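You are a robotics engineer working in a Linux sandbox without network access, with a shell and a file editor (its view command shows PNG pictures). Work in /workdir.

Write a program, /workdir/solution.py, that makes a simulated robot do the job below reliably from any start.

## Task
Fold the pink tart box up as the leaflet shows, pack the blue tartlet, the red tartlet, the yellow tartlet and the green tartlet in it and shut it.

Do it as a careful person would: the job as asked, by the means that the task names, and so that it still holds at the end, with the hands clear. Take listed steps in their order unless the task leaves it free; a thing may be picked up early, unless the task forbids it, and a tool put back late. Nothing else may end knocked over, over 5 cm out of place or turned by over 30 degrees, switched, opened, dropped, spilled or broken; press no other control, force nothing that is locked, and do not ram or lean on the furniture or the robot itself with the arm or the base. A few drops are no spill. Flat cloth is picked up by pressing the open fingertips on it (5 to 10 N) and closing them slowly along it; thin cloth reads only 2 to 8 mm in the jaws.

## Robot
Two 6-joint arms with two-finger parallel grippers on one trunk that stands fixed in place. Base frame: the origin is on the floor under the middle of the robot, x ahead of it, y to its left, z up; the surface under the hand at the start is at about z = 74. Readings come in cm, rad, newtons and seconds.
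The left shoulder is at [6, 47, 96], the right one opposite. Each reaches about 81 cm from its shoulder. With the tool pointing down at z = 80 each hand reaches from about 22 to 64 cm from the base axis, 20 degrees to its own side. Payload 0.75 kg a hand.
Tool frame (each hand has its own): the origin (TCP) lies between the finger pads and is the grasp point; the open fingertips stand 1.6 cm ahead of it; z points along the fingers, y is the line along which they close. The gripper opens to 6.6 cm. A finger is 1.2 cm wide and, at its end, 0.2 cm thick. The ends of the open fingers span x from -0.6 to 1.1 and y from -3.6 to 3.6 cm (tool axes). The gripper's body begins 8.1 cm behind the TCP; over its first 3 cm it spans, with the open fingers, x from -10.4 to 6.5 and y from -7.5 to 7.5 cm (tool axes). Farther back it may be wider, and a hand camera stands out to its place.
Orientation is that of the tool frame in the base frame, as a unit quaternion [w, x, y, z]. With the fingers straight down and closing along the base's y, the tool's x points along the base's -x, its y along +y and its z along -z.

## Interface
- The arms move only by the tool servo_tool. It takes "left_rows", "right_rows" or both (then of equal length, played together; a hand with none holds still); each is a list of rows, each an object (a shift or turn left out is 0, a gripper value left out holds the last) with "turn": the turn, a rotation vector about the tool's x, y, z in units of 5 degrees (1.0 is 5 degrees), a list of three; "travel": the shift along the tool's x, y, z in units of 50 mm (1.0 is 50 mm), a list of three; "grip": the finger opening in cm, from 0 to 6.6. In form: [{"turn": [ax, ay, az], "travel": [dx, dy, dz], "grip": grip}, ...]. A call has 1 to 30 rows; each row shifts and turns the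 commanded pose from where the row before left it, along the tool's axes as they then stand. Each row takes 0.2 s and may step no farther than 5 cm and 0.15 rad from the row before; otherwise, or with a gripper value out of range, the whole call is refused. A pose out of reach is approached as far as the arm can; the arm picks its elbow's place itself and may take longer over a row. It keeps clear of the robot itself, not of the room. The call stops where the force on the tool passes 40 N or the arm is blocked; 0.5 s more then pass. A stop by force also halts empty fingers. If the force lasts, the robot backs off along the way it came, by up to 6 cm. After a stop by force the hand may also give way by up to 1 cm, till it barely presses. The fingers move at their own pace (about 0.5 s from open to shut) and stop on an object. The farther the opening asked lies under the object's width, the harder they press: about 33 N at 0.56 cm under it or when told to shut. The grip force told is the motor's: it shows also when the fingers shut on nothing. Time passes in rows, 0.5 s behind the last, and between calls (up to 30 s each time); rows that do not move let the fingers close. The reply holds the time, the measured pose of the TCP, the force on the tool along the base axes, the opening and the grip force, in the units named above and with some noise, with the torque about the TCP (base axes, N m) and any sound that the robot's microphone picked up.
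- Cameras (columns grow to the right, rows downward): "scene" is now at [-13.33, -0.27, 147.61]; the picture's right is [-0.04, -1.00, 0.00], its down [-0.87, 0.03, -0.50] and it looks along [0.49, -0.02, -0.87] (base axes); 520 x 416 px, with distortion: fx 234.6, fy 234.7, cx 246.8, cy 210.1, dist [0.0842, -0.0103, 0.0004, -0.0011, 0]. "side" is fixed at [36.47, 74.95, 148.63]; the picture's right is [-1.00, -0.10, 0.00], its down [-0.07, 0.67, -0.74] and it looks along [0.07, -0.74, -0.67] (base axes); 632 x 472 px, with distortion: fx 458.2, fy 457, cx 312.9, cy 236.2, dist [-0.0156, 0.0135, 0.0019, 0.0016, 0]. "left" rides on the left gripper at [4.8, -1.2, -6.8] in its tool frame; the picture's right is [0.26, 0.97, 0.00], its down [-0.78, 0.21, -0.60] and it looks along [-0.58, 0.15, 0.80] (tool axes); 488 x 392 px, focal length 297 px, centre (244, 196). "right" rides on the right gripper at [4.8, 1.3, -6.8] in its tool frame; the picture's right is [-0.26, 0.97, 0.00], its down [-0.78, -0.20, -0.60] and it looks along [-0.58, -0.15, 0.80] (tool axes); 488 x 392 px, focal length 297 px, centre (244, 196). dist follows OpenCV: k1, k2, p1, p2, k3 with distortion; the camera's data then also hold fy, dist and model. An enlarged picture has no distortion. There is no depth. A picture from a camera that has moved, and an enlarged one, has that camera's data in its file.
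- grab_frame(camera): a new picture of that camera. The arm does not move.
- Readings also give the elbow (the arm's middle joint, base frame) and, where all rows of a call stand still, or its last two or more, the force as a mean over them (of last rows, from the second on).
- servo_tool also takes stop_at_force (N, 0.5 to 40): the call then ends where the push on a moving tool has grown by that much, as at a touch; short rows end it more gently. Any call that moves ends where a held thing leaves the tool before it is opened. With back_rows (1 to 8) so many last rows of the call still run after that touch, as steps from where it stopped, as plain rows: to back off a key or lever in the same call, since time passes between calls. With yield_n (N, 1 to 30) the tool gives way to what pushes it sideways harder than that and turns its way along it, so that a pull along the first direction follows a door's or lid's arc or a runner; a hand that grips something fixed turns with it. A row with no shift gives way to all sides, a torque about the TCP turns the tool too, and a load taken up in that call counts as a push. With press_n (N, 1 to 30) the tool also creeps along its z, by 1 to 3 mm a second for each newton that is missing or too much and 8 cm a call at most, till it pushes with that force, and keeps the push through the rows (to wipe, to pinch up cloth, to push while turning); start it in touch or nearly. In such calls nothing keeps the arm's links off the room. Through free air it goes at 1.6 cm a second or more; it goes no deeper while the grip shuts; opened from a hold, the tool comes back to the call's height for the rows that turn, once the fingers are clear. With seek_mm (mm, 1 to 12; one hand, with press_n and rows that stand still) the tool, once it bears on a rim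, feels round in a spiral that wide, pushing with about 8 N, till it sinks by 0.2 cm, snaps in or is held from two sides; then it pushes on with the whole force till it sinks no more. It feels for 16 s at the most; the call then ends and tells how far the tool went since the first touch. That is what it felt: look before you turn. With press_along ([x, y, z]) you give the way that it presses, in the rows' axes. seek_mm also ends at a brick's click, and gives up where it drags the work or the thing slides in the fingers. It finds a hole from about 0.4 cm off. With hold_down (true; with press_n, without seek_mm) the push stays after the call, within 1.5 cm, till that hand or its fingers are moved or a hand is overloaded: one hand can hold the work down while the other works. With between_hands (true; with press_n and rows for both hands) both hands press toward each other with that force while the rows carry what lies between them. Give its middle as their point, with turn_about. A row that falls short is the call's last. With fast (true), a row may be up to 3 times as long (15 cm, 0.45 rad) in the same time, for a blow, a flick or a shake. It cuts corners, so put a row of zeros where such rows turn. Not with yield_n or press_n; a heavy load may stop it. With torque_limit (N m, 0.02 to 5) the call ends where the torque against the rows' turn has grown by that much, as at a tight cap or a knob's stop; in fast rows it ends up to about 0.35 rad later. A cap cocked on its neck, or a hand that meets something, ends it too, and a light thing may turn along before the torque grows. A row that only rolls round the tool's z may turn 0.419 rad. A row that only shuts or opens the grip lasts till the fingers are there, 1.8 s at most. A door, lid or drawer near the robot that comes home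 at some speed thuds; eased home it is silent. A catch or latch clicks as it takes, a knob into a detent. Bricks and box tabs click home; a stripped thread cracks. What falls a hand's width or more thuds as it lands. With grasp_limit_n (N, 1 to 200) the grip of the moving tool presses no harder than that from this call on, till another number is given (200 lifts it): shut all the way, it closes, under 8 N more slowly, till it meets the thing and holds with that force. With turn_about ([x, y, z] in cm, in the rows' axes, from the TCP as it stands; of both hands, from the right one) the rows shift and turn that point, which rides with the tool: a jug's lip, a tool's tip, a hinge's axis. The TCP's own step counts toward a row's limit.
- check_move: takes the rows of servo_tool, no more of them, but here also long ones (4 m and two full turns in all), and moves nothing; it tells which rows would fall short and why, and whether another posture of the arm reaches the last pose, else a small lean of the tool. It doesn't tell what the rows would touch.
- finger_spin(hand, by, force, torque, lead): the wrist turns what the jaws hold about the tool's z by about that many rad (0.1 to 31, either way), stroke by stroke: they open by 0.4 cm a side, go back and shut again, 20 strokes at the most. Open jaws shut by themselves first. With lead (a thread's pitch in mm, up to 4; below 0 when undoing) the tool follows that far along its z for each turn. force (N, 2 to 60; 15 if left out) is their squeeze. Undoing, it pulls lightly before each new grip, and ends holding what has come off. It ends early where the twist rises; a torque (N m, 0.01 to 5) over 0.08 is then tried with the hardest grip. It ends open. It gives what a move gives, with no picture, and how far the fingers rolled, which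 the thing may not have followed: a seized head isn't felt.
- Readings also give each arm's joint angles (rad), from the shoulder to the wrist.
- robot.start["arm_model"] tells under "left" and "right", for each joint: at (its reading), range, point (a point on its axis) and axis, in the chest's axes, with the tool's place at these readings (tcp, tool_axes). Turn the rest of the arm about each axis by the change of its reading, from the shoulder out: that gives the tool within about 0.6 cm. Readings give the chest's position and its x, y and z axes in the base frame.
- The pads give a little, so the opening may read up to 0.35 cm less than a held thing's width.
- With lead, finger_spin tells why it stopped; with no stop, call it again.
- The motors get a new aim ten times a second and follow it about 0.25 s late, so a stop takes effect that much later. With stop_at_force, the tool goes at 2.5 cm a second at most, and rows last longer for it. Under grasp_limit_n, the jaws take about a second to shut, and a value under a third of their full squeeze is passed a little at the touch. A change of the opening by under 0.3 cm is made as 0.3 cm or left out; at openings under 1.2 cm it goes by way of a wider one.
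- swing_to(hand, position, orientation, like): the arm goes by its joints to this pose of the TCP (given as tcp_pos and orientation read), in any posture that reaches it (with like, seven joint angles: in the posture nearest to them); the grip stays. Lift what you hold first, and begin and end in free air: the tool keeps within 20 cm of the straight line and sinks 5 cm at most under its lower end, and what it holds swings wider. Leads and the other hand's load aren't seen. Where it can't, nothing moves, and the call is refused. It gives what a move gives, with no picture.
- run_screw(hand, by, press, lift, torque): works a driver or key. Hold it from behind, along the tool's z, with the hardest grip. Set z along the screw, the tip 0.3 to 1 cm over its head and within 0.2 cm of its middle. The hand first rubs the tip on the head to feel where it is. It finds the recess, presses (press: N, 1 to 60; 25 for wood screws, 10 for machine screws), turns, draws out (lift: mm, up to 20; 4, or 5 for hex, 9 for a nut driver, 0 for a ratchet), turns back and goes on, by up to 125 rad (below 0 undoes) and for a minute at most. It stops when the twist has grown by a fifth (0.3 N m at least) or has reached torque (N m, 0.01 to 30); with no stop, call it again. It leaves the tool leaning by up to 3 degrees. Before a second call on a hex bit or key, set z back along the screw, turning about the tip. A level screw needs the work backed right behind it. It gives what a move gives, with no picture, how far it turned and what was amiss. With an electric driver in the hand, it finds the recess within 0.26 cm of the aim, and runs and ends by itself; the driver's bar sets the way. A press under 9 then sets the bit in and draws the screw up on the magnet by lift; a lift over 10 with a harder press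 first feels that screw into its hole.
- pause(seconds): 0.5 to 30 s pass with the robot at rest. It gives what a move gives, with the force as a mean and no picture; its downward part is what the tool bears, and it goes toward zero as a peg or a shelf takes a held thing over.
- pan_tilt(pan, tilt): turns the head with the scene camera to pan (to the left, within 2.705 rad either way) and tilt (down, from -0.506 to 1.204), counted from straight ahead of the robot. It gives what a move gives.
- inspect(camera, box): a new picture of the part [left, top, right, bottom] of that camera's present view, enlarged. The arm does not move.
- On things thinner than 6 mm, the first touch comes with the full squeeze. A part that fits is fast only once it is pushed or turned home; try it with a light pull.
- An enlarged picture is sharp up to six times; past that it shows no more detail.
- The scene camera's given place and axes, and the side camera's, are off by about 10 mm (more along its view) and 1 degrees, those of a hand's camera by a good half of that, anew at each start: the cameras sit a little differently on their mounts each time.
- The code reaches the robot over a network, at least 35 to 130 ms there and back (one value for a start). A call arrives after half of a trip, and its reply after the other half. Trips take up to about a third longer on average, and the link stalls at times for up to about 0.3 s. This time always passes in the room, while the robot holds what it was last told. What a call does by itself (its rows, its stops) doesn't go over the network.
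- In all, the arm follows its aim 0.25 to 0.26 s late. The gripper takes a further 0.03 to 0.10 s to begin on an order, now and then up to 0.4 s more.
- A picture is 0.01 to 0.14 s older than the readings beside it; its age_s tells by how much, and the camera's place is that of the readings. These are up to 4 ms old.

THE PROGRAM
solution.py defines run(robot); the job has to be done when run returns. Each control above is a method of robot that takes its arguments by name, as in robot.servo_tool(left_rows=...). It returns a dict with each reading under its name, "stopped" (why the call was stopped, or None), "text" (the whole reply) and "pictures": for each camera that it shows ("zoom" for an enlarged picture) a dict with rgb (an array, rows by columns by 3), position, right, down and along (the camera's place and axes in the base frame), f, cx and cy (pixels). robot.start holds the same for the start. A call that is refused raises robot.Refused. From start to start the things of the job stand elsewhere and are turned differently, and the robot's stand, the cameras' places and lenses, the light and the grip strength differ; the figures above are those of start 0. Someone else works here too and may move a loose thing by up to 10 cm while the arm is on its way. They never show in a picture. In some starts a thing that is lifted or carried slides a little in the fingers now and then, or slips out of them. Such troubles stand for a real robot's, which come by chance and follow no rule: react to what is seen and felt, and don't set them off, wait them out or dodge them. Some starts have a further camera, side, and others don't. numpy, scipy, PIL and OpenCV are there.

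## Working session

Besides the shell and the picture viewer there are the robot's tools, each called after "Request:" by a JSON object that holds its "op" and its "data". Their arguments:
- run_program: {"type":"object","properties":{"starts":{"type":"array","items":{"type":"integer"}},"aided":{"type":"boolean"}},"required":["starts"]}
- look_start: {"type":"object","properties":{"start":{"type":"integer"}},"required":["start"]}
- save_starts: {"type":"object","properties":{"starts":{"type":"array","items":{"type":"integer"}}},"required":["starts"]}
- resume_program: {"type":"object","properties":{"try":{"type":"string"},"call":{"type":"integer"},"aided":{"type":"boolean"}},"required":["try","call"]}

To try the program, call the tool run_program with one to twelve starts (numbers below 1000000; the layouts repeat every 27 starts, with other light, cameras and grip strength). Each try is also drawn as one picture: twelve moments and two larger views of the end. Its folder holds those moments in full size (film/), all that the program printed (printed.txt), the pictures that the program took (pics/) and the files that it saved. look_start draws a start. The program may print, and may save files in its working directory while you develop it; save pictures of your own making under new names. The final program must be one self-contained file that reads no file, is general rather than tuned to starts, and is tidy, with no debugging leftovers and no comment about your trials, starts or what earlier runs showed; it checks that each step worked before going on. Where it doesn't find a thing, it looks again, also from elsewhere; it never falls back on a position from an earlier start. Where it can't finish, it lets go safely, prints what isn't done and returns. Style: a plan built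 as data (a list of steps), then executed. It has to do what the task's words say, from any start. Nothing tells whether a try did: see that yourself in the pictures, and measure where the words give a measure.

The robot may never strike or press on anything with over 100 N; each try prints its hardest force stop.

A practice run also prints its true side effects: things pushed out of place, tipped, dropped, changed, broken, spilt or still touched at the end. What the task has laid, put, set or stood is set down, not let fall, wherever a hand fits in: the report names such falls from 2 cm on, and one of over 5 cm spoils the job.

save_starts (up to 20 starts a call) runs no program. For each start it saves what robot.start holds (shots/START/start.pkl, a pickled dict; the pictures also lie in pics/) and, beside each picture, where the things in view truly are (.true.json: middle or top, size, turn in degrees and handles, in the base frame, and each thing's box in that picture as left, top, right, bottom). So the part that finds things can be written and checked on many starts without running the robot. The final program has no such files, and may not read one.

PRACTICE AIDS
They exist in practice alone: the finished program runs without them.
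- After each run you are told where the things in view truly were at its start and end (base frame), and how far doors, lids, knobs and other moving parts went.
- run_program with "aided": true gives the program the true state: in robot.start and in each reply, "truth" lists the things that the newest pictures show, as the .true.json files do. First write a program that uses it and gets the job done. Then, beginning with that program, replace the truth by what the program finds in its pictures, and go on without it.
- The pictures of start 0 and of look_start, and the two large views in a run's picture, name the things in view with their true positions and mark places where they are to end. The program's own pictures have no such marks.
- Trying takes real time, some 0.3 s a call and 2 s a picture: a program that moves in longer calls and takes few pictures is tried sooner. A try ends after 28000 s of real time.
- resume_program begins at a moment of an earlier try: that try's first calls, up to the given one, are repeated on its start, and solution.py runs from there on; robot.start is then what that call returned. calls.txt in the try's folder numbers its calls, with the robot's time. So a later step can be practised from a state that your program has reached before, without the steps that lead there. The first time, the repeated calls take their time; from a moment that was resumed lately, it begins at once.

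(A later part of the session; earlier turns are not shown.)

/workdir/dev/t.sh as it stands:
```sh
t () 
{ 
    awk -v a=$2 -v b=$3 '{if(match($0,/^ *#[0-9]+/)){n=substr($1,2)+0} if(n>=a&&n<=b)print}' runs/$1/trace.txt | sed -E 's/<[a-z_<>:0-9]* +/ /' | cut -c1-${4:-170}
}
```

```bash
cd /workdir; . dev/t.sh; sed -n 375,440p runs/068_start379/trace.txt | sed -E 's/<[a-z_<>:0-9]* +/ /' | cut -c1-190; echo; sed -n 340,372p runs/068_start381/trace.txt | sed -E 's/<[a-z_<>:0-9]* +/ /' | cut -c1-190; sed -n 1392,1398p solution.py
```

```text
#374 rise:954 L -6.2,23.0,13.4 e0.2,-0.1,0.7 g5.54 P0 F5 |  
#375 look 40.2,-2.0,360.9 v115/1 err -0.07,-0.41,-0.1 nw=100 WRONG iw=95(101) 0.8s
14 #349 t741 ease the near wing  nw=100(99) 40.2,-2.0,361 
#377 look 40.2,-2.0,360.9 v114/0 err -0.06,-0.41,-0.1  WRONG iw=95(101) 0.2s
#378 rise:954 R -2.0,16.1,13.2 e-0.0,0.3,0.7 g0.00 P0 F5 | fbe=92 wt=78 box=40.1,-2.5,2 
#379 travel:969 L -7.3,44.0,23.2 e-0.1,0.1,0.8 g5.54 P0 F6 |  
#380 travel:969 R -8.7,-39.5,23.5 e-0.1,0.0,1.1 g0.00 P0 F8 |  
#381 look 40.0,-2.9,361.6 v245/1 err -0.06,-0.45,-0.4  WRONG wt=85(78) iw=95(101) 0.2s
   choose (0, -20, -90) [ 2.5  2.2 13.1  5.5 28.1  1.5 24.8 17.4]
#382 travel:969 R 0.2,0.0,10.5 e0.2,0.1,0.0 g0.00 P0 F11 |  
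#383 hover:996 R -0.1,0.0,1.3 e-0.1,0.1,-0.1 g0.00 P0 F4 |  
#384 look 40.0,-3.0,361.6 v221/1 err -0.05,-0.47,-0.4  WRONG iw=95(101) wt=85(78) 0.2s
#385 plant:1001 R -0.0,-0.0,0.4 e-0.0,0.0,-0.1 g0.00 P14 F17 |  
#386 look 40.0,-3.0,361.6 v222/1 err -0.06,-0.46,-0.4  WRONG iw=95(101) wt=85(78) 0.2s
   choose (-20, 0, 0) [ 0.7  1.1  6.   9.1  2.1  1.9 16.2 24.3]
#387 travel:969 L 0.5,31.4,10.1 e0.1,0.1,-0.4 g6.14 P0 F6 |  
#388 hover:996 L 0.3,31.3,0.8 e-0.1,-0.0,-0.4 g6.14 P0 F3 |  
#389 settle:734 L 0.5,31.2,1.8 e0.1,-0.1,0.5 g6.14 P0 F8 |  
#390 settle:734 L 0.5,31.2,1.3 e0.1,-0.1,0.1 g6.14 P0 F7 |  
#391 pry:1144 L 0.6,31.2,0.5 e0.2,0.7,0.3 g6.24 P6 F21 |  
#392 pry:1146 L 0.6,31.2,0.5 e0.2,0.7,0.3 g6.27 P9 F22 |  
#393 pry:1149 L 0.6,31.0,0.6 e0.2,0.5,0.1 g5.93 P9 F21 | flap=4 
#394 pry:1149 L 0.6,31.0,1.0 e0.2,0.5,0.1 g5.88 P9 F22 | flap=12 
#395 pry:1149 L 0.6,30.4,1.9 e0.1,0.3,0.0 g5.64 P9 F23 | flap=36 
#396 pry:1150 | flap=37 box=40.1,-2.6,2 
#397 pry:1152 L 0.5,30.6,2.1 e0.0,-0.3,0.2 g6.27 P1 F9 | flap=17 
#398 pry:1153 L 0.5,31.1,0.6 e0.0,-0.2,0.2 g6.29 P0 F7 |  
   FAILED the left arm does not reach [39. 29. 77.] @ leg:716<raise_back:1395<action:210
#399 open_by:984 L 0.4,31.1,0.6 e-0.0,-0.2,0.2 g6.58 P0 F6 R 0.0,0.1,0.4 e0.0,0.1,-0.0 g1.46 P0 F5 |  
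#400 ease_off:987 L 0.6,30.9,1.2 e-0.3,-0.1,-0.2 g6.58 P0 F5 R 0.6,0.6,2.4 e0.2,0.3,0.6 g1.46 P0 F7 |  
#401 open_by:984 L 0.6,30.9,1.2 e-0.2,-0.1,-0.1 g6.58 P0 F5 R 0.6,0.7,2.6 e0.2,0.4,0.8 g6.55 P0 F8 |  
#402 rise:954 L 0.7,30.6,12.6 e-0.2,-0.4,0.3 g6.58 P0 F5 R 0.5,0.5,13.0 e0.1,0.2,0.7 g6.55 P0 F5 |  
#403 travel:969 L -6.4,44.4,22.9 e0.1,-0.5,0.5 g6.58 P0 F6 |  
#404 travel:969 R -8.6,-38.4,23.4 e0.2,0.1,0.9 g6.55 P0 F7 |  
#405 look 40.0,-3.0,361.7 v238/10 err -0.05,-0.37,-0.3 bw=-2 lid=4 WRONG flap=0(17) wt=85(78) iw=95(101) 4.5s
#406 look 40.0,-3.0,361.5 v245/1 err -0.07,-0.37,-0.5 flap=13 WRONG wt=85(78) iw=96(101) 1.2s
#407 look 40.0,-3.0,361.5 v247/0 err -0.06,-0.38,-0.5 flap=16 WRONG wt=84(78) iw=96(101) 1.0s
#408 look 40.0,-3.0,361.5 v245/1 err -0.07,-0.38,-0.5  WRONG wt=84(78) iw=96(101) 0.2s
#409 look 40.0,-3.0,361.5 v245/1 err -0.06,-0.37,-0.5  WRONG wt=84(78) iw=96(101) 0.3s
   choose (0, -20, -90) [ 2.5  2.2 13.1  5.5 28.   1.5 24.8 17.4]
#410 travel:969 R 0.3,0.2,10.7 e0.3,0.2,0.2 g0.00 P0 F11 |  
#411 hover:996 R -0.2,0.1,1.3 e-0.2,0.2,-0.1 g0.00 P0 F4 |  
#412 settle:734 R -0.0,0.0,1.8 e-0.0,0.1,0.4 g0.00 P0 F13 |  
#413 settle:734 R 0.2,0.2,1.8 e0.2,0.3,0.4 g0.00 P0 F10 |  
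#414 settle:734 R -0.1,-0.1,1.1 e-0.1,0.0,-0.3 g0.00 P0 F6 |  
#415 look 40.0,-3.0,361.4 v221/1 err -0.07,-0.38,-0.6  WRONG iw=96(101) wt=84(78) 0.2s
#416 plant:1001 R 0.1,-0.1,0.4 e0.0,0.0,-0.1 g0.00 P14 F19 |  
#417 look 40.0,-3.0,361.5 v223/1 err -0.08,-0.39,-0.5  WRONG iw=96(101) wt=84(78) 0.3s
   again frw=90 wt=84 iw=96 bw=-1 lid=2 flap=16 fs=91 ns=89 ffe=94 fbe=93 nfe=92 nbe=92 fw=100 nw=101
   choose (-20, 0, 0) [ 0.7  1.1  6.   9.2  2.1  1.9 16.2 24.3]
#418 travel:969 L 0.5,31.3,10.6 e0.0,-0.0,0.1 g6.29 P0 F6 |  
#419 hover:996 L 0.3,31.3,1.5 e-0.1,-0.0,0.2 g6.29 P0 F3 |  
#420 settle:734 L 0.4,31.1,1.2 e-0.1,-0.2,-0.1 g6.29 P0 F3 |  
#421 pry:1144 L 0.4,31.2,0.5 e-0.0,0.6,0.2 g6.37 P6 F34 | box=40.0,-2.6,2 
#422 pry:1146 L 0.5,31.2,0.5 e0.0,0.6,0.2 g6.40 P4 F31 |  
#423 pry:1149 L 0.7,30.8,0.6 e0.3,0.3,0.1 g5.41 P4 F20 | flap=20 box=40.0,-2.7,2 
#424 pry:1149 L 0.7,31.0,0.9 e0.3,0.5,0.1 g4.94 P4 F18 | flap=28 
#425 pry:1149 L 0.6,30.8,1.7 e0.2,0.7,-0.2 g4.39 P4 F15 | flap=49 
#426 pry:1150 |  
#427 pry:1152 L 0.8,30.7,2.1 e0.4,-0.2,0.2 g6.21 P1 F7 | flap=25 
#428 pry:1153 L 0.4,30.9,0.6 e0.0,-0.4,0.2 g6.24 P0 F8 |  
   FAILED the left arm does not reach [39. 29. 77.] @ leg:716<raise_back:1395<action:210
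#429 open_by:984 L 0.3,31.0,0.5 e-0.1,-0.3,0.2 g6.55 P0 F4 R -0.1,-0.1,0.4 e-0.1,-0.0,-0.0 g1.53 P0 F5 | box=40.2,-2.7,2 
#430 ease_off:987 L 0.6,30.7,1.3 e-0.2,-0.3,-0.0 g6.55 P0 F6 R 0.5,0.3,2.2 e0.1,0.0,0.3 g1.53 P0 F9 |  
#431 open_by:984 L 0.6,30.7,1.3 e-0.2,-0.3,-0.0 g6.55 P0 F6 R 0.7,0.4,2.3 e0.3,0.1,0.4 g6.60 P0 F7 |  
#432 rise:954 L 0.6,30.6,12.3 e-0.2,-0.4,0.0 g6.55 P0 F5 R 0.5,0.2,12.5 e0.1,-0.1,0.1 g6.60 P0 F4 |  

#340 look 39.6,-2.6,1.8 v120/2 err 0.05,-0.30,-0.2  WRONG iw=94(101) 0.2s
#341 rise:954 R -2.6,16.0,12.4 e-0.3,-0.3,-0.1 g0.00 P0 F5 | nw=98 box=39.3,-2.9,2 
#342 travel:969 L -6.1,44.8,22.8 e-0.2,0.3,0.4 g5.44 P0 F5 |  
#343 travel:969 R -8.7,-38.8,23.1 e-0.2,0.1,0.7 g0.00 P0 F6 |  
#344 look 39.3,-3.1,2.2 v247/1 err 0.01,-0.22,0.2  WRONG wt=83(78) iw=94(101) ffe=95(90) 0.2s
   choose (0, -20, -90) [ 2.4  2.3 13.1  6.  28.1  1.5 23.8 24.3]
#345 travel:969 R -0.0,-0.1,10.7 e-0.0,-0.1,0.2 g0.00 P0 F10 |  
#346 hover:996 R 0.2,0.2,2.0 e0.2,0.3,0.5 g0.00 P0 F4 |  
#347 settle:734 R -0.0,-0.0,1.5 e-0.0,0.1,0.1 g0.00 P0 F2 |  
#348 look 39.3,-3.1,2.2 v222/1 err 0.00,-0.21,0.2  WRONG iw=94(101) wt=83(78) ffe=95(90) 0.2s
#349 plant:1001 R -0.0,-0.2,0.4 e-0.0,-0.2,0.0 g0.00 P14 F22 | nbe=92 
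#350 look 39.3,-3.1,2.2 v227/1 err 0.01,-0.22,0.2  WRONG iw=93(101) wt=82(78) ffe=95(90) 0.2s
#351 slide:1084 R 0.3,0.9,0.4 e-0.2,-0.2,0.0 g0.00 P14 F20 | box=39.6,-1.8,3 
#352 look 39.6,-2.1,2.4 v226/1 err 0.00,-0.25,-0.6  WRONG iw=93(101) wt=82(78) ffe=95(90) 0.2s
   choose (-10, 0, 0) [ 1.2  0.9  8.6 12.5  2.1  2.  20.6 27.7]
#353 travel:969 L 0.4,31.4,10.4 e-0.0,0.1,-0.0 g6.33 P0 F6 |  
#354 hover:996 L 0.3,31.1,1.2 e-0.1,-0.2,0.0 g6.33 P0 F3 |  
#355 settle:734 L 0.4,31.3,1.0 e-0.0,0.0,-0.2 g6.33 P0 F3 |  
#356 pry:1144 L 0.5,31.2,0.4 e0.1,0.6,0.2 g6.14 P6 F29 | box=39.5,-1.8,3 
#357 pry:1146 L 0.5,31.2,0.4 e0.1,0.6,0.2 g6.14 P6 F28 |  
#358 pry:1149 L 0.5,31.0,0.6 e0.1,0.4,0.2 g5.85 P6 F30 | flap=5 box=39.5,-1.8,2 
#359 pry:1149 L 0.5,30.9,1.0 e0.1,0.4,0.2 g5.81 P6 F27 | flap=14 
#360 pry:1149 L 0.5,30.4,1.9 e0.2,0.3,0.1 g5.59 P6 F25 | flap=38 
#361 pry:1150 |  
#362 pry:1152 L 0.9,30.6,2.1 e0.5,-0.3,0.3 g6.29 P1 F7 | flap=18 
#363 pry:1153 L 0.6,31.2,0.5 e0.2,-0.1,0.3 g6.29 P0 F8 |  
#364 raise_back:1395 L -0.1,32.5,1.4 e-0.3,-0.3,-0.2 g3.92 P0 F7 |  
   #365 servo_tool ['stopped in row 4 (left hand): the force on the tool passed its limit at 47 N (the readings are from after the stop); the commanded pose is now the measured one']
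   FAILED a move was cut short: stopped in row 4 (left hand): the force on the tool passed its limit at 47 N (the readings are from after the stop); the commanded pose is now the measured on
#365 raise_back:1396 L -0.1,32.6,1.3 e0.0,0.0,0.0 g3.92 P0 F11 | box=39.6,-1.8,2 
#366 open_by:984 L -0.1,32.1,1.7 e0.0,-0.5,0.4 g5.14 P0 F12 R -0.1,-0.2,0.5 e-0.1,-0.0,0.0 g1.48 P0 F5 | box=39.8,-1.7,2 
#367 ease_off:987 L 0.6,32.3,2.4 e0.2,-0.1,0.2 g5.37 P0 F6 R 0.4,0.3,2.5 e0.0,0.1,0.7 g1.48 P0 F7 |  
#368 open_by:984 L 0.6,32.5,2.4 e0.2,0.1,0.2 g6.36 P0 F3 R 0.4,0.3,2.6 e-0.0,0.1,0.8 g6.59 P0 F5 |  
    scoop, carry, begin = partial(scoop, how), partial(carry, how), (0, 3, 30)
    if now["back wall"] + now["lid"] + now["flap"] < 45:
        pry(bench, "flap", hand, how, panel.root)
        bench.run(hand, through(scoop, (-0.6, 0, 6.3), (-0.6, 30, 4)))
        bench.run(hand, [scoop(1.0, 30, 4), carry(*begin, 1.6)], 0.4)
    else:
        begin = now["back wall"], now["lid"], np.clip(90 - now["back wall"] - now["lid"] - now["flap"], 10, 30)
```

```bash
cd /workdir; for d in runs/066_* runs/068_*; do echo -n "$d: "; grep -B14 -m1 "raise_back:" $d/trace.txt | grep choose | tail -1;  grep -B24 -m1 "raise_back:" $d/trace.txt | grep choose | tail -1; done; cat fin/kin.py; diff keep/fin066/lid.py fin/lid.py 2>/dev/null | head -5; ls keep
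```

```text
runs/066_start351:    choose (-10, 0, 0) [ 1.1  0.8  8.3 12.5  2.   2.  20.1 25.6]
   choose (-10, 0, 0) [ 1.1  0.8  8.3 12.5  2.   2.  20.1 25.6]
runs/066_start353:    choose (-10, 0, 0) [ 1.1  0.9  8.2 12.4  2.1  2.  20.7 25.7]
   choose (-10, 0, 0) [ 1.1  0.9  8.2 12.4  2.1  2.  20.7 25.7]
runs/066_start355:    choose (-10, 0, 0) [ 1.2  0.9  8.5 12.8  2.1  2.  22.7 21.9]
   choose (-10, 0, 0) [ 1.2  0.9  8.5 12.8  2.1  2.  22.7 21.9]
runs/066_start356:    choose (-10, 0, 0) [ 1.3  0.9  8.5 12.5  2.1  2.  20.8 21. ]
   choose (-10, 0, 0) [ 1.3  0.9  8.5 12.5  2.1  2.  20.8 21. ]
runs/066_start357:    choose (-10, 0, 0) [ 1.2  0.9  9.  12.6  2.2  2.  21.7 14.1]
   choose (-10, 0, 0) [ 1.2  0.9  9.  12.6  2.2  2.  21.7 14.1]
runs/066_start358:    choose (-10, 0, 0) [ 1.1  0.9  8.4 12.2  2.2  2.  21.  16.1]
   choose (-10, 0, 0) [ 1.1  0.9  8.4 12.2  2.2  2.  21.  16.1]
runs/066_start360:    choose (-10, 0, 0) [ 1.2  0.9  8.7 12.6  2.   2.  21.4 21. ]
   choose (-10, 0, 0) [ 1.2  0.9  8.7 12.6  2.   2.  21.4 21. ]
runs/066_start363:    choose (-10, 0, 0) [ 1.2  0.9  8.9 12.4  2.2  2.  22.6 20.8]
   choose (-10, 0, 0) [ 1.2  0.9  8.9 12.4  2.2  2.  22.6 20.8]
runs/066_start367:    choose (-10, 0, 0) [ 1.3  0.9  9.3 12.9  2.2  2.  22.5 18. ]
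   choose (-10, 0, 0) [ 1.3  0.9  9.3 12.9  2.2  2.  22.5 18. ]
runs/066_start371:    choose (-10, 0, 0) [ 1.2  1.   8.5 12.3  2.1  2.  21.  12.8]
   choose (-10, 0, 0) [ 1.2  1.   8.5 12.3  2.1  2.  21.  12.8]
runs/066_start374:    choose (-10, 0, 0) [ 1.   0.9  8.7 12.5  2.3  2.  21.9 19.6]
   choose (-10, 0, 0) [ 1.   0.9  8.7 12.5  2.3  2.  21.9 19.6]
runs/066_start375:    choose (-10, 0, 0) [ 1.3  0.9  8.3 12.4  2.1  2.  21.3 21.2]
   choose (-10, 0, 0) [ 1.3  0.9  8.3 12.4  2.1  2.  21.3 21.2]
runs/068_start378:    choose (-10, 0, 0) [ 1.2  0.9  9.2 12.9  2.3  2.  22.7 25. ]
   choose (-10, 0, 0) [ 1.2  0.9  9.2 12.9  2.3  2.  22.7 25. ]
runs/068_start379:    choose (-20, 0, 0) [ 0.7  1.1  6.   9.1  2.1  1.9 16.2 24.3]
   choose (-20, 0, 0) [ 0.7  1.1  6.   9.1  2.1  1.9 16.2 24.3]
runs/068_start380:    choose (-10, 0, 0) [ 1.3  0.9  9.1 13.   2.   2.  22.5 21. ]
   choose (-10, 0, 0) [ 1.3  0.9  9.1 13.   2.   2.  22.5 21. ]
runs/068_start381:    choose (-10, 0, 0) [ 1.2  0.9  8.6 12.5  2.1  2.  20.6 27.7]
   choose (-10, 0, 0) [ 1.2  0.9  8.6 12.5  2.1  2.  20.6 27.7]
runs/068_start382:    choose (-10, 0, 0) [ 1.1  0.8  8.  12.6  2.1  2.  20.5 19.9]
   choose (-10, 0, 0) [ 1.1  0.8  8.  12.6  2.1  2.  20.5 19.9]
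runs/068_start383:    choose (-10, 0, 0) [ 1.4  0.9  9.1 12.7  2.3  2.  22.7 19.7]
   choose (-10, 0, 0) [ 1.4  0.9  9.1 12.7  2.3  2.  22.7 19.7]
runs/068_start384:    choose (-10, 0, 0) [ 1.2  0.7  8.1 12.1  2.1  2.  18.  16.2]
   choose (-10, 0, 0) [ 1.2  0.7  8.1 12.1  2.1  2.  18.  16.2]
runs/068_start385:    choose (-10, 0, 0) [ 1.1  0.9  8.5 12.2  2.2  2.  21.7 16.2]
   choose (-10, 0, 0) [ 1.1  0.9  8.5 12.2  2.2  2.  21.7 16.2]
runs/068_start394:    choose (-10, 0, 0) [ 1.2  0.7  8.9 12.5  2.1  2.  22.5 18.8]
   choose (-10, 0, 0) [ 1.2  0.7  8.9 12.5  2.1  2.  22.5 18.8]
runs/068_start398:    choose (-10, 0, 0) [ 1.2  0.9  8.1 12.1  2.2  2.  19.  13.4]
   choose (-10, 0, 0) [ 1.2  0.9  8.1 12.1  2.2  2.  19.  13.4]
runs/068_start401:    choose (-10, 0, 0) [ 1.   0.7  8.6 12.5  2.1  2.  22.  19.7]
   choose (-10, 0, 0) [ 1.   0.7  8.6 12.5  2.1  2.  22.  19.7]
runs/068_start404:    choose (-20, 0, 0) [ 0.7  1.1  4.1  7.8  2.2  1.9 14.3 26.4]
   choose (-20, 0, 0) [ 0.7  1.1  4.1  7.8  2.2  1.9 14.3 26.4]
import re
from collections import namedtuple
from contextlib import suppress
from functools import partial
from itertools import product

import cv2
import numpy as np
from numpy.lib.stride_tricks import sliding_window_view
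from scipy.ndimage import gaussian_filter1d, map_coordinates
from scipy.optimize import least_squares
from scipy.spatial import cKDTree
from scipy.spatial.distance import cdist
from scipy.spatial.transform import Rotation

SIDE = {"left": 1.0, "right": -1.0}
X, Y, UP = np.eye(3)
TABLE = 74.0


def unit(v):
    v = np.asarray(v, float)
    return v / np.linalg.norm(v)


def rot(v):
    return cv2.Rodrigues(np.asarray(v, float))[0]


def rotvec(R):
    return Rotation.from_matrix(R).as_rotvec()


def frame(R=np.eye(3), p=(0, 0, 0)):
    T = np.eye(4)
    T[:3, :3], T[:3, 3] = R, p
    return T


def inv(T):
    return frame(T[:3, :3].T, -T[:3, :3].T @ T[:3, 3])


def apply(T, pts):
    return np.asarray(pts, float) @ T[:3, :3].T + T[:3, 3]


def wrap(a):
    return (a + np.pi) % (2 * np.pi) - np.pi


def rx(a):
    c, s = np.cos(a), np.sin(a)
    return np.array([[1, 0, 0], [0, c, -s], [0, s, c]])


def ry(a):
    c, s = np.cos(a), np.sin(a)
    return np.array([[c, 0, s], [0, 1, 0], [-s, 0, c]])


def rz(a):
    c, s = np.cos(a), np.sin(a)
    return np.array([[c, -s, 0], [s, c, 0], [0, 0, 1]])


class Kinematics:
    """Closed-form model of one arm: yaw, shoulder, elbow, forearm roll, wrist pitch, wrist roll."""
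    UPPER, BEND, FORE, HAND = 30.594, 0.1974, 30.0, 19.98
    LOW = np.array([-3.054, -1.815, 0.035, -3.054, -1.832, -3.054])
    HIGH = np.array([3.054, 1.221, 3.106, 3.054, 2.199, 3.054])

    def __init__(self, hand):
        self.s = -SIDE[hand]
        self.shoulder = np.array([6.0, 47.0 * SIDE[hand], 96.0])

    def chain(self, q):
        """Elbow, wrist and the tool's frame."""
        A = rz(self.s * q[0])
        elbow = self.shoulder + A @ ry(q[1] + self.BEND) @ [0, 0, self.UPPER]
        F = A @ ry(q[1] + q[2])
        wrist = elbow + F[:, 2] * self.FORE
        R = F @ rz(self.s * q[3]) @ ry(q[4]) @ rz(self.s * q[5])
        return elbow, wrist, frame(R, wrist + R[:, 2] * self.HAND)

    def fk(self, q):
        return self.chain(q)[2]

    def ik(self, T, near=None):
        """Joint angles for a tool frame, or None where the wrist is out of reach."""
        w = T[:3, 3] - T[:3, 2] * self.HAND - self.shoulder
        yaw, r, d = np.arctan2(w[1], w[0]), np.hypot(w[0], w[1]), np.linalg.norm(w)
        c = (d * d - self.UPPER ** 2 - self.FORE ** 2) / (2 * self.UPPER * self.FORE)
        if abs(c) > 1:
            return None
        fold = np.arccos(c)
        lean = np.arctan2(r, w[2]) - np.arctan2(self.FORE * np.sin(fold), self.UPPER + self.FORE * c)
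        q1, q2 = lean - self.BEND, fold + self.BEND
        W = (rz(yaw) @ ry(q1 + q2)).T @ T[:3, :3]
        a, b, g = np.arctan2(W[1, 2], W[0, 2]), np.arccos(np.clip(W[2, 2], -1, 1)), np.arctan2(W[2, 1], -W[2, 0])
        options = [np.array([self.s * yaw, q1, q2, self.s * a, b, self.s * g]),
                   np.array([self.s * yaw, q1, q2, self.s * wrap(a + np.pi), -b, self.s * wrap(g + np.pi)])]
        if near is None:
            return options[0]
        return min(options, key=lambda o: np.abs(o - near).sum() + 9 * np.any((o < self.LOW - 0.08) | (o > self.HIGH + 0.08)))

    def jacobian(self, q):
        T = self.fk(q)
        J = np.zeros((6, 6))
        for j in range(6):
            U = self.fk(q + 1e-5 * np.eye(6)[j])
            D = U[:3, :3] @ T[:3, :3].T
            J[:, j] = np.r_[U[:3, 3] - T[:3, 3], D[2, 1], D[0, 2], D[1, 0]] / 1e-5
        return J


def read_pose(reply, hand):
    w, x, y, z = reply[hand + "_orientation"]
    return frame(Rotation.from_quat([x, y, z, w]).as_matrix(), reply[hand + "_tcp_pos"])


def read_joints(reply, hand):
    return np.delete(np.array(reply[hand + "_joint angles"], float), 2)
6,8c6,21
< def raise_back(bench):
<     """Takes the flap by its faces and stands the back wall and the lid up by it. Then lays them back,
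<     since the table has to back the lid while its wings and its flap are turned in."""
---
dev048
fin052
fin055
fin058
fin061
fin062
fin065
fin066
fin067
fin068
solution052_traced.py
solution062.py
solution067.py
```

```bash
cd /workdir; for s in 378 382 383 384 385 394 398 401 380; do echo "== $s"; n=$(grep -n -m1 "raise_back:" runs/068_start$s/trace.txt | cut -d: -f1); tail -n +$((n-2)) runs/068_start$s/trace.txt | sed -E 's/<[a-z_<>:0-9]* +/ /' | cut -c1-150 | head -14; done
```

```text
== 378
   choose (-10, 0, 0) [ 1.2  0.9  9.2 12.9  2.3  2.  22.7 25. ]
#399 travel:969 L 0.3,31.7,10.3 e-0.1,0.4,-0.1 g6.12 P0 F6 |  
#400 hover:996 L 0.5,31.6,1.0 e0.1,0.3,-0.2 g6.12 P0 F3 |  
#401 settle:734 L 0.5,31.4,1.1 e0.1,0.1,-0.1 g6.12 P0 F8 |  
#402 pry:1144 L 0.4,31.3,0.3 e0.1,0.7,0.1 g6.33 P6 F19 |  
#403 pry:1146 L 0.4,31.3,0.3 e0.1,0.7,0.1 g6.37 P10 F23 |  
#404 pry:1149 L 0.4,31.0,0.5 e0.0,0.5,0.1 g5.71 P10 F21 | flap=5 box=40.5,-1.3,0 
#405 pry:1149 L 0.4,31.0,0.8 e0.1,0.5,0.1 g5.67 P10 F25 | flap=13 
#406 pry:1149 L 0.4,30.5,1.8 e0.1,0.3,-0.0 g5.46 P10 F26 | flap=36 
#407 pry:1150 | flap=37 
#408 pry:1152 L 0.7,30.6,2.0 e0.4,-0.3,0.2 g6.26 P1 F8 | flap=17 
#409 pry:1153 L 0.5,31.0,0.4 e0.1,-0.3,0.1 g6.30 P0 F7 |  
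#410 raise_back:1395 L 0.2,32.8,1.4 e-0.1,-0.0,-0.1 g4.03 P0 F3 |  
#411 raise_back:1396 L 0.5,30.7,2.9 e0.1,0.3,-0.2 g1.61 P0 F7 | flap=42 box=40.5,-1.4,0 
== 382
   choose (-10, 0, 0) [ 1.1  0.8  8.  12.6  2.1  2.  20.5 19.9]
#378 travel:969 L 0.2,31.5,10.2 e-0.2,0.2,-0.2 g6.16 P0 F6 |  
#379 hover:996 L 0.2,31.2,1.0 e-0.2,-0.1,-0.2 g6.16 P0 F2 |  
#380 settle:734 L 0.5,31.1,1.4 e0.1,-0.2,0.2 g6.16 P0 F7 |  
#381 settle:734 L 0.2,31.1,1.1 e-0.2,-0.2,-0.0 g6.16 P0 F3 |  
#382 pry:1144 L 0.4,31.4,0.4 e-0.0,0.8,0.2 g6.12 P6 F29 | box=39.4,-3.4,1 
#383 pry:1146 L 0.4,31.3,0.4 e-0.0,0.8,0.2 g6.12 P5 F29 |  
#384 pry:1149 L 0.4,31.0,0.6 e0.0,0.5,0.2 g5.58 P5 F25 | flap=5 
#385 pry:1149 L 0.4,31.0,0.9 e-0.0,0.5,0.1 g5.54 P5 F21 | flap=13 
#386 pry:1149 L 0.4,30.6,1.8 e0.1,0.5,0.0 g5.26 P5 F21 | flap=36 box=39.5,-3.4,1 
#387 pry:1150 |  
#388 pry:1152 L 0.8,30.8,2.1 e0.4,-0.1,0.3 g6.28 P1 F7 | flap=16 
#389 pry:1153 L 0.4,31.0,0.5 e0.0,-0.3,0.2 g6.32 P0 F6 |  
#390 raise_back:1395 L 0.2,32.5,1.5 e-0.1,-0.3,-0.0 g3.90 P0 F3 |  
== 383
   choose (-10, 0, 0) [ 1.4  0.9  9.1 12.7  2.3  2.  22.7 19.7]
#380 travel:969 R -0.4,31.7,9.9 e-0.8,0.4,-0.6 g6.20 P0 F8 | box=39.3,1.8,180 
#381 hover:996 R 0.1,31.2,1.1 e-0.3,-0.1,-0.1 g6.20 P0 F4 |  
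#382 settle:734 R 0.3,31.3,1.0 e-0.1,0.0,-0.2 g6.20 P0 F7 |  
#383 pry:1144 R 0.4,31.3,0.4 e-0.0,0.7,0.2 g6.28 P6 F22 |  
#384 pry:1146 R 0.4,31.3,0.4 e-0.0,0.7,0.2 g6.28 P9 F26 |  
#385 pry:1149 R 0.3,31.1,0.6 e-0.1,0.5,0.2 g5.84 P9 F23 | flap=4 
#386 pry:1149 R 0.3,31.0,1.0 e-0.1,0.5,0.2 g5.80 P9 F21 | flap=13 
#387 pry:1149 R 0.3,30.5,1.9 e0.0,0.3,0.1 g5.56 P9 F24 | flap=37 
#388 pry:1150 |  
#389 pry:1152 R 0.5,30.8,2.0 e0.1,-0.1,0.2 g6.24 P1 F7 | flap=17 
#390 pry:1153 R 0.4,31.3,0.5 e0.1,-0.1,0.2 g6.32 P0 F4 |  
#391 raise_back:1395 R 0.1,32.6,1.5 e-0.1,-0.3,-0.0 g4.00 P0 F4 |  
#392 raise_back:1396 R -0.5,30.9,2.3 e-0.9,0.6,-0.8 g1.68 P0 F8 | flap=42 box=39.3,1.9,180 
== 384
   choose (-10, 0, 0) [ 1.2  0.7  8.1 12.1  2.1  2.  18.  16.2]
#404 travel:969 L -0.1,31.8,10.1 e-0.4,0.5,-0.3 g6.12 P0 F8 |  
#405 hover:996 L 0.0,31.6,1.0 e-0.4,0.3,-0.2 g6.12 P0 F4 |  
#406 settle:734 L -0.0,31.7,0.9 e-0.4,0.4,-0.3 g6.12 P0 F5 |  
#407 settle:734 L 0.4,31.2,1.8 e0.1,-0.1,0.6 g6.12 P0 F5 |  
#408 settle:734 L 0.4,31.1,1.3 e0.0,-0.2,0.1 g6.12 P0 F6 |  
#409 pry:1144 L 0.5,31.0,0.2 e0.1,0.5,0.0 g6.15 P6 F20 |  
#410 pry:1146 L 0.4,30.8,0.2 e0.1,0.3,0.0 g6.30 P10 F17 |  
#411 pry:1149 L 0.5,30.8,0.4 e0.1,0.2,-0.0 g6.03 P10 F16 | flap=5 
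#412 pry:1149 L 0.5,30.7,0.8 e0.1,0.2,-0.0 g5.97 P10 F20 | flap=13 
#413 pry:1149 L 0.4,30.2,1.7 e0.1,0.1,-0.1 g5.73 P10 F21 | flap=38 
#414 pry:1150 |  
#415 pry:1152 L 0.4,30.6,1.9 e0.1,-0.4,0.1 g6.30 P1 F10 | flap=18 
#416 pry:1153 L 0.5,31.1,0.4 e0.1,-0.2,0.1 g6.30 P0 F9 |  
== 385
   choose (-10, 0, 0) [ 1.1  0.9  8.5 12.2  2.2  2.  21.7 16.2]
#471 travel:969 R 0.8,31.2,10.3 e0.4,-0.1,-0.1 g6.38 P0 F4 |  
#472 hover:996 R 0.4,31.4,1.0 e0.0,0.1,-0.1 g6.38 P0 F4 |  
#473 pry:1144 R 0.4,31.4,0.4 e0.0,0.8,0.3 g6.24 P6 F24 |  
#474 pry:1146 R 0.4,31.4,0.4 e0.0,0.8,0.2 g6.24 P8 F24 |  
#475 pry:1149 R 0.4,31.1,0.6 e0.0,0.5,0.2 g5.57 P8 F19 | flap=5 box=40.1,2.1,178 
#476 pry:1149 R 0.4,31.0,0.9 e0.0,0.5,0.1 g5.52 P8 F16 | flap=13 
#477 pry:1149 R 0.4,30.8,1.8 e0.1,0.7,-0.0 g4.87 P8 F16 | flap=34 
#478 pry:1150 |  
#479 pry:1152 R 0.3,30.3,2.2 e-0.1,-0.6,0.4 g6.26 P1 F9 | flap=14 
#480 pry:1153 R 0.8,31.1,1.1 e0.4,-0.3,0.8 g6.26 P0 F8 |  
#481 raise_back:1395 R -0.4,32.5,1.5 e-0.6,-0.3,-0.0 g3.96 P0 F3 |  
#482 raise_back:1396 R 1.0,30.3,4.3 e0.6,-0.0,1.2 g1.42 P0 F6 | flap=27 
#483 raise_back:1401 R 0.9,29.7,4.5 e0.5,-0.7,1.5 g0.29 P0 F4 | flap=46 lid=5 box=40.1,2.0,178 
== 394
   choose (-10, 0, 0) [ 1.2  0.7  8.9 12.5  2.1  2.  22.5 18.8]
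#389 travel:969 L 0.3,31.6,10.3 e-0.1,0.3,-0.1 g6.19 P0 F7 |  
#390 hover:996 L 0.3,31.5,1.0 e-0.0,0.2,-0.2 g6.19 P0 F4 |  
#391 settle:734 L 0.3,31.2,1.4 e-0.1,-0.1,0.3 g6.19 P0 F6 |  
#392 settle:734 L 0.4,31.1,1.3 e-0.0,-0.2,0.1 g6.19 P0 F7 |  
#393 pry:1144 L 0.4,31.1,0.3 e-0.0,0.5,0.1 g6.26 P6 F19 |  
#394 pry:1146 L 0.4,31.1,0.3 e-0.0,0.5,0.1 g6.26 P10 F21 |  
#395 pry:1149 L 0.3,30.9,0.5 e-0.1,0.4,0.1 g5.90 P10 F18 | flap=3 
#396 pry:1149 L 0.3,30.9,0.9 e-0.1,0.3,0.1 g5.87 P10 F21 | flap=12 
#397 pry:1149 L 0.2,29.8,1.4 e-0.1,-0.4,-0.5 g3.53 P10 F8 | flap=3 
#398 pry:1150 |  
#399 pry:1152 L 0.5,30.5,2.0 e0.2,-0.4,0.2 g6.23 P1 F8 |  
#400 pry:1153 L 0.4,31.0,0.5 e0.1,-0.3,0.3 g6.26 P0 F8 |  
#401 rise:954 L 0.3,31.4,12.4 e-0.1,0.1,0.1 g6.26 P0 F5 |  
== 398
   choose (-10, 0, 0) [ 1.2  0.9  8.1 12.1  2.2  2.  19.  13.4]
#567 travel:969 L -0.3,31.6,9.8 e-0.7,0.3,-0.7 g6.19 P0 F7 |  
#568 hover:996 L -0.3,31.5,0.8 e-0.7,0.2,-0.4 g6.19 P0 F4 |  
#569 settle:734 L 0.3,31.5,0.8 e-0.1,0.2,-0.3 g6.19 P0 F7 |  
#570 settle:734 L -0.1,31.3,0.9 e-0.5,0.0,-0.3 g6.19 P0 F5 |  
#571 settle:734 L 0.4,31.1,1.3 e0.0,-0.2,0.1 g6.19 P0 F7 |  
#572 pry:1144 L 0.4,31.2,0.3 e-0.0,0.6,0.1 g6.21 P6 F28 |  
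#573 pry:1146 L 0.4,31.2,0.3 e-0.0,0.6,0.1 g6.21 P6 F28 |  
#574 pry:1149 L 0.4,31.0,0.5 e-0.0,0.4,0.1 g5.72 P6 F23 | flap=5 box=38.2,-3.1,2 
#575 pry:1149 L 0.4,30.9,0.9 e0.0,0.4,0.1 g5.69 P6 F21 | flap=13 
#576 pry:1149 L 0.4,30.4,1.8 e0.1,0.3,-0.0 g5.46 P6 F20 | flap=37 
#577 pry:1150 |  
#578 pry:1152 L 0.7,30.8,2.0 e0.4,-0.1,0.2 g6.21 P1 F8 | flap=17 box=38.2,-3.1,1 
#579 pry:1153 L 0.3,31.0,0.4 e-0.1,-0.3,0.1 g6.29 P0 F7 |  
== 401
   choose (-10, 0, 0) [ 1.   0.7  8.6 12.5  2.1  2.  22.  19.7]
#510 travel:969 L 0.1,31.6,9.9 e-0.3,0.3,-0.5 g6.15 P0 F7 |  
#511 hover:996 L 0.0,31.5,0.9 e-0.3,0.2,-0.2 g6.15 P0 F4 |  
#512 settle:734 L 0.4,31.2,1.3 e0.1,-0.1,0.1 g6.15 P0 F6 |  
#513 pry:1144 L 0.3,31.1,0.2 e-0.1,0.6,0.1 g6.35 P6 F17 |  
#514 pry:1146 L 0.3,31.1,0.2 e-0.1,0.5,0.1 g6.35 P10 F17 |  
#515 pry:1149 L 0.2,30.9,0.4 e-0.2,0.3,0.0 g5.86 P10 F16 | flap=5 
#516 pry:1149 L 0.2,30.8,0.8 e-0.2,0.3,-0.0 g5.80 P10 F22 | flap=13 
#517 pry:1149 L 0.2,30.3,1.7 e-0.1,0.1,-0.1 g5.57 P10 F23 | flap=37 
#518 pry:1150 |  
#519 pry:1152 L 0.7,30.5,2.0 e0.3,-0.4,0.2 g6.29 P1 F10 | flap=17 
#520 pry:1153 L 0.4,30.7,0.7 e-0.0,-0.6,0.4 g6.29 P0 F9 |  
#521 raise_back:1395 L 0.1,32.3,1.7 e-0.1,-0.5,0.1 g4.00 P0 F4 |  
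#522 raise_back:1396 L 0.3,30.5,3.5 e-0.1,0.1,0.4 g1.57 P0 F6 | flap=27 
== 380
   choose (-10, 0, 0) [ 1.3  0.9  9.1 13.   2.   2.  22.5 21. ]
#458 travel:969 L 0.1,31.3,10.2 e-0.2,-0.0,-0.2 g6.14 P0 F5 |  
#459 hover:996 L 0.2,31.2,0.9 e-0.2,-0.1,-0.2 g6.14 P0 F3 |  
#460 settle:734 L 0.4,31.2,1.2 e0.0,-0.1,0.1 g6.14 P0 F5 |  
#461 pry:1144 L 0.3,31.3,0.3 e-0.1,0.7,0.1 g6.19 P6 F28 |  
#462 pry:1146 L 0.3,31.3,0.3 e-0.1,0.7,0.1 g6.19 P6 F26 |  
#463 pry:1149 L 0.3,30.9,0.4 e-0.1,0.4,0.0 g5.55 P6 F22 | flap=5 
#464 pry:1149 L 0.4,30.8,0.8 e-0.0,0.3,0.0 g5.51 P6 F25 | flap=13 
#465 pry:1149 L 0.4,30.5,1.7 e0.1,0.3,-0.1 g5.25 P6 F20 | flap=36 
#466 pry:1150 |  
#467 pry:1152 L 0.6,30.6,2.0 e0.3,-0.3,0.2 g6.27 P1 F9 | flap=16 
#468 pry:1153 L 0.4,31.0,0.4 e0.1,-0.3,0.1 g6.27 P0 F7 |  
#469 raise_back:1395 L 0.4,32.6,1.4 e0.2,-0.2,-0.2 g3.96 P0 F3 |  
#470 raise_back:1396 L 0.4,30.8,2.9 e-0.0,0.4,-0.2 g1.62 P0 F8 | flap=38 
```

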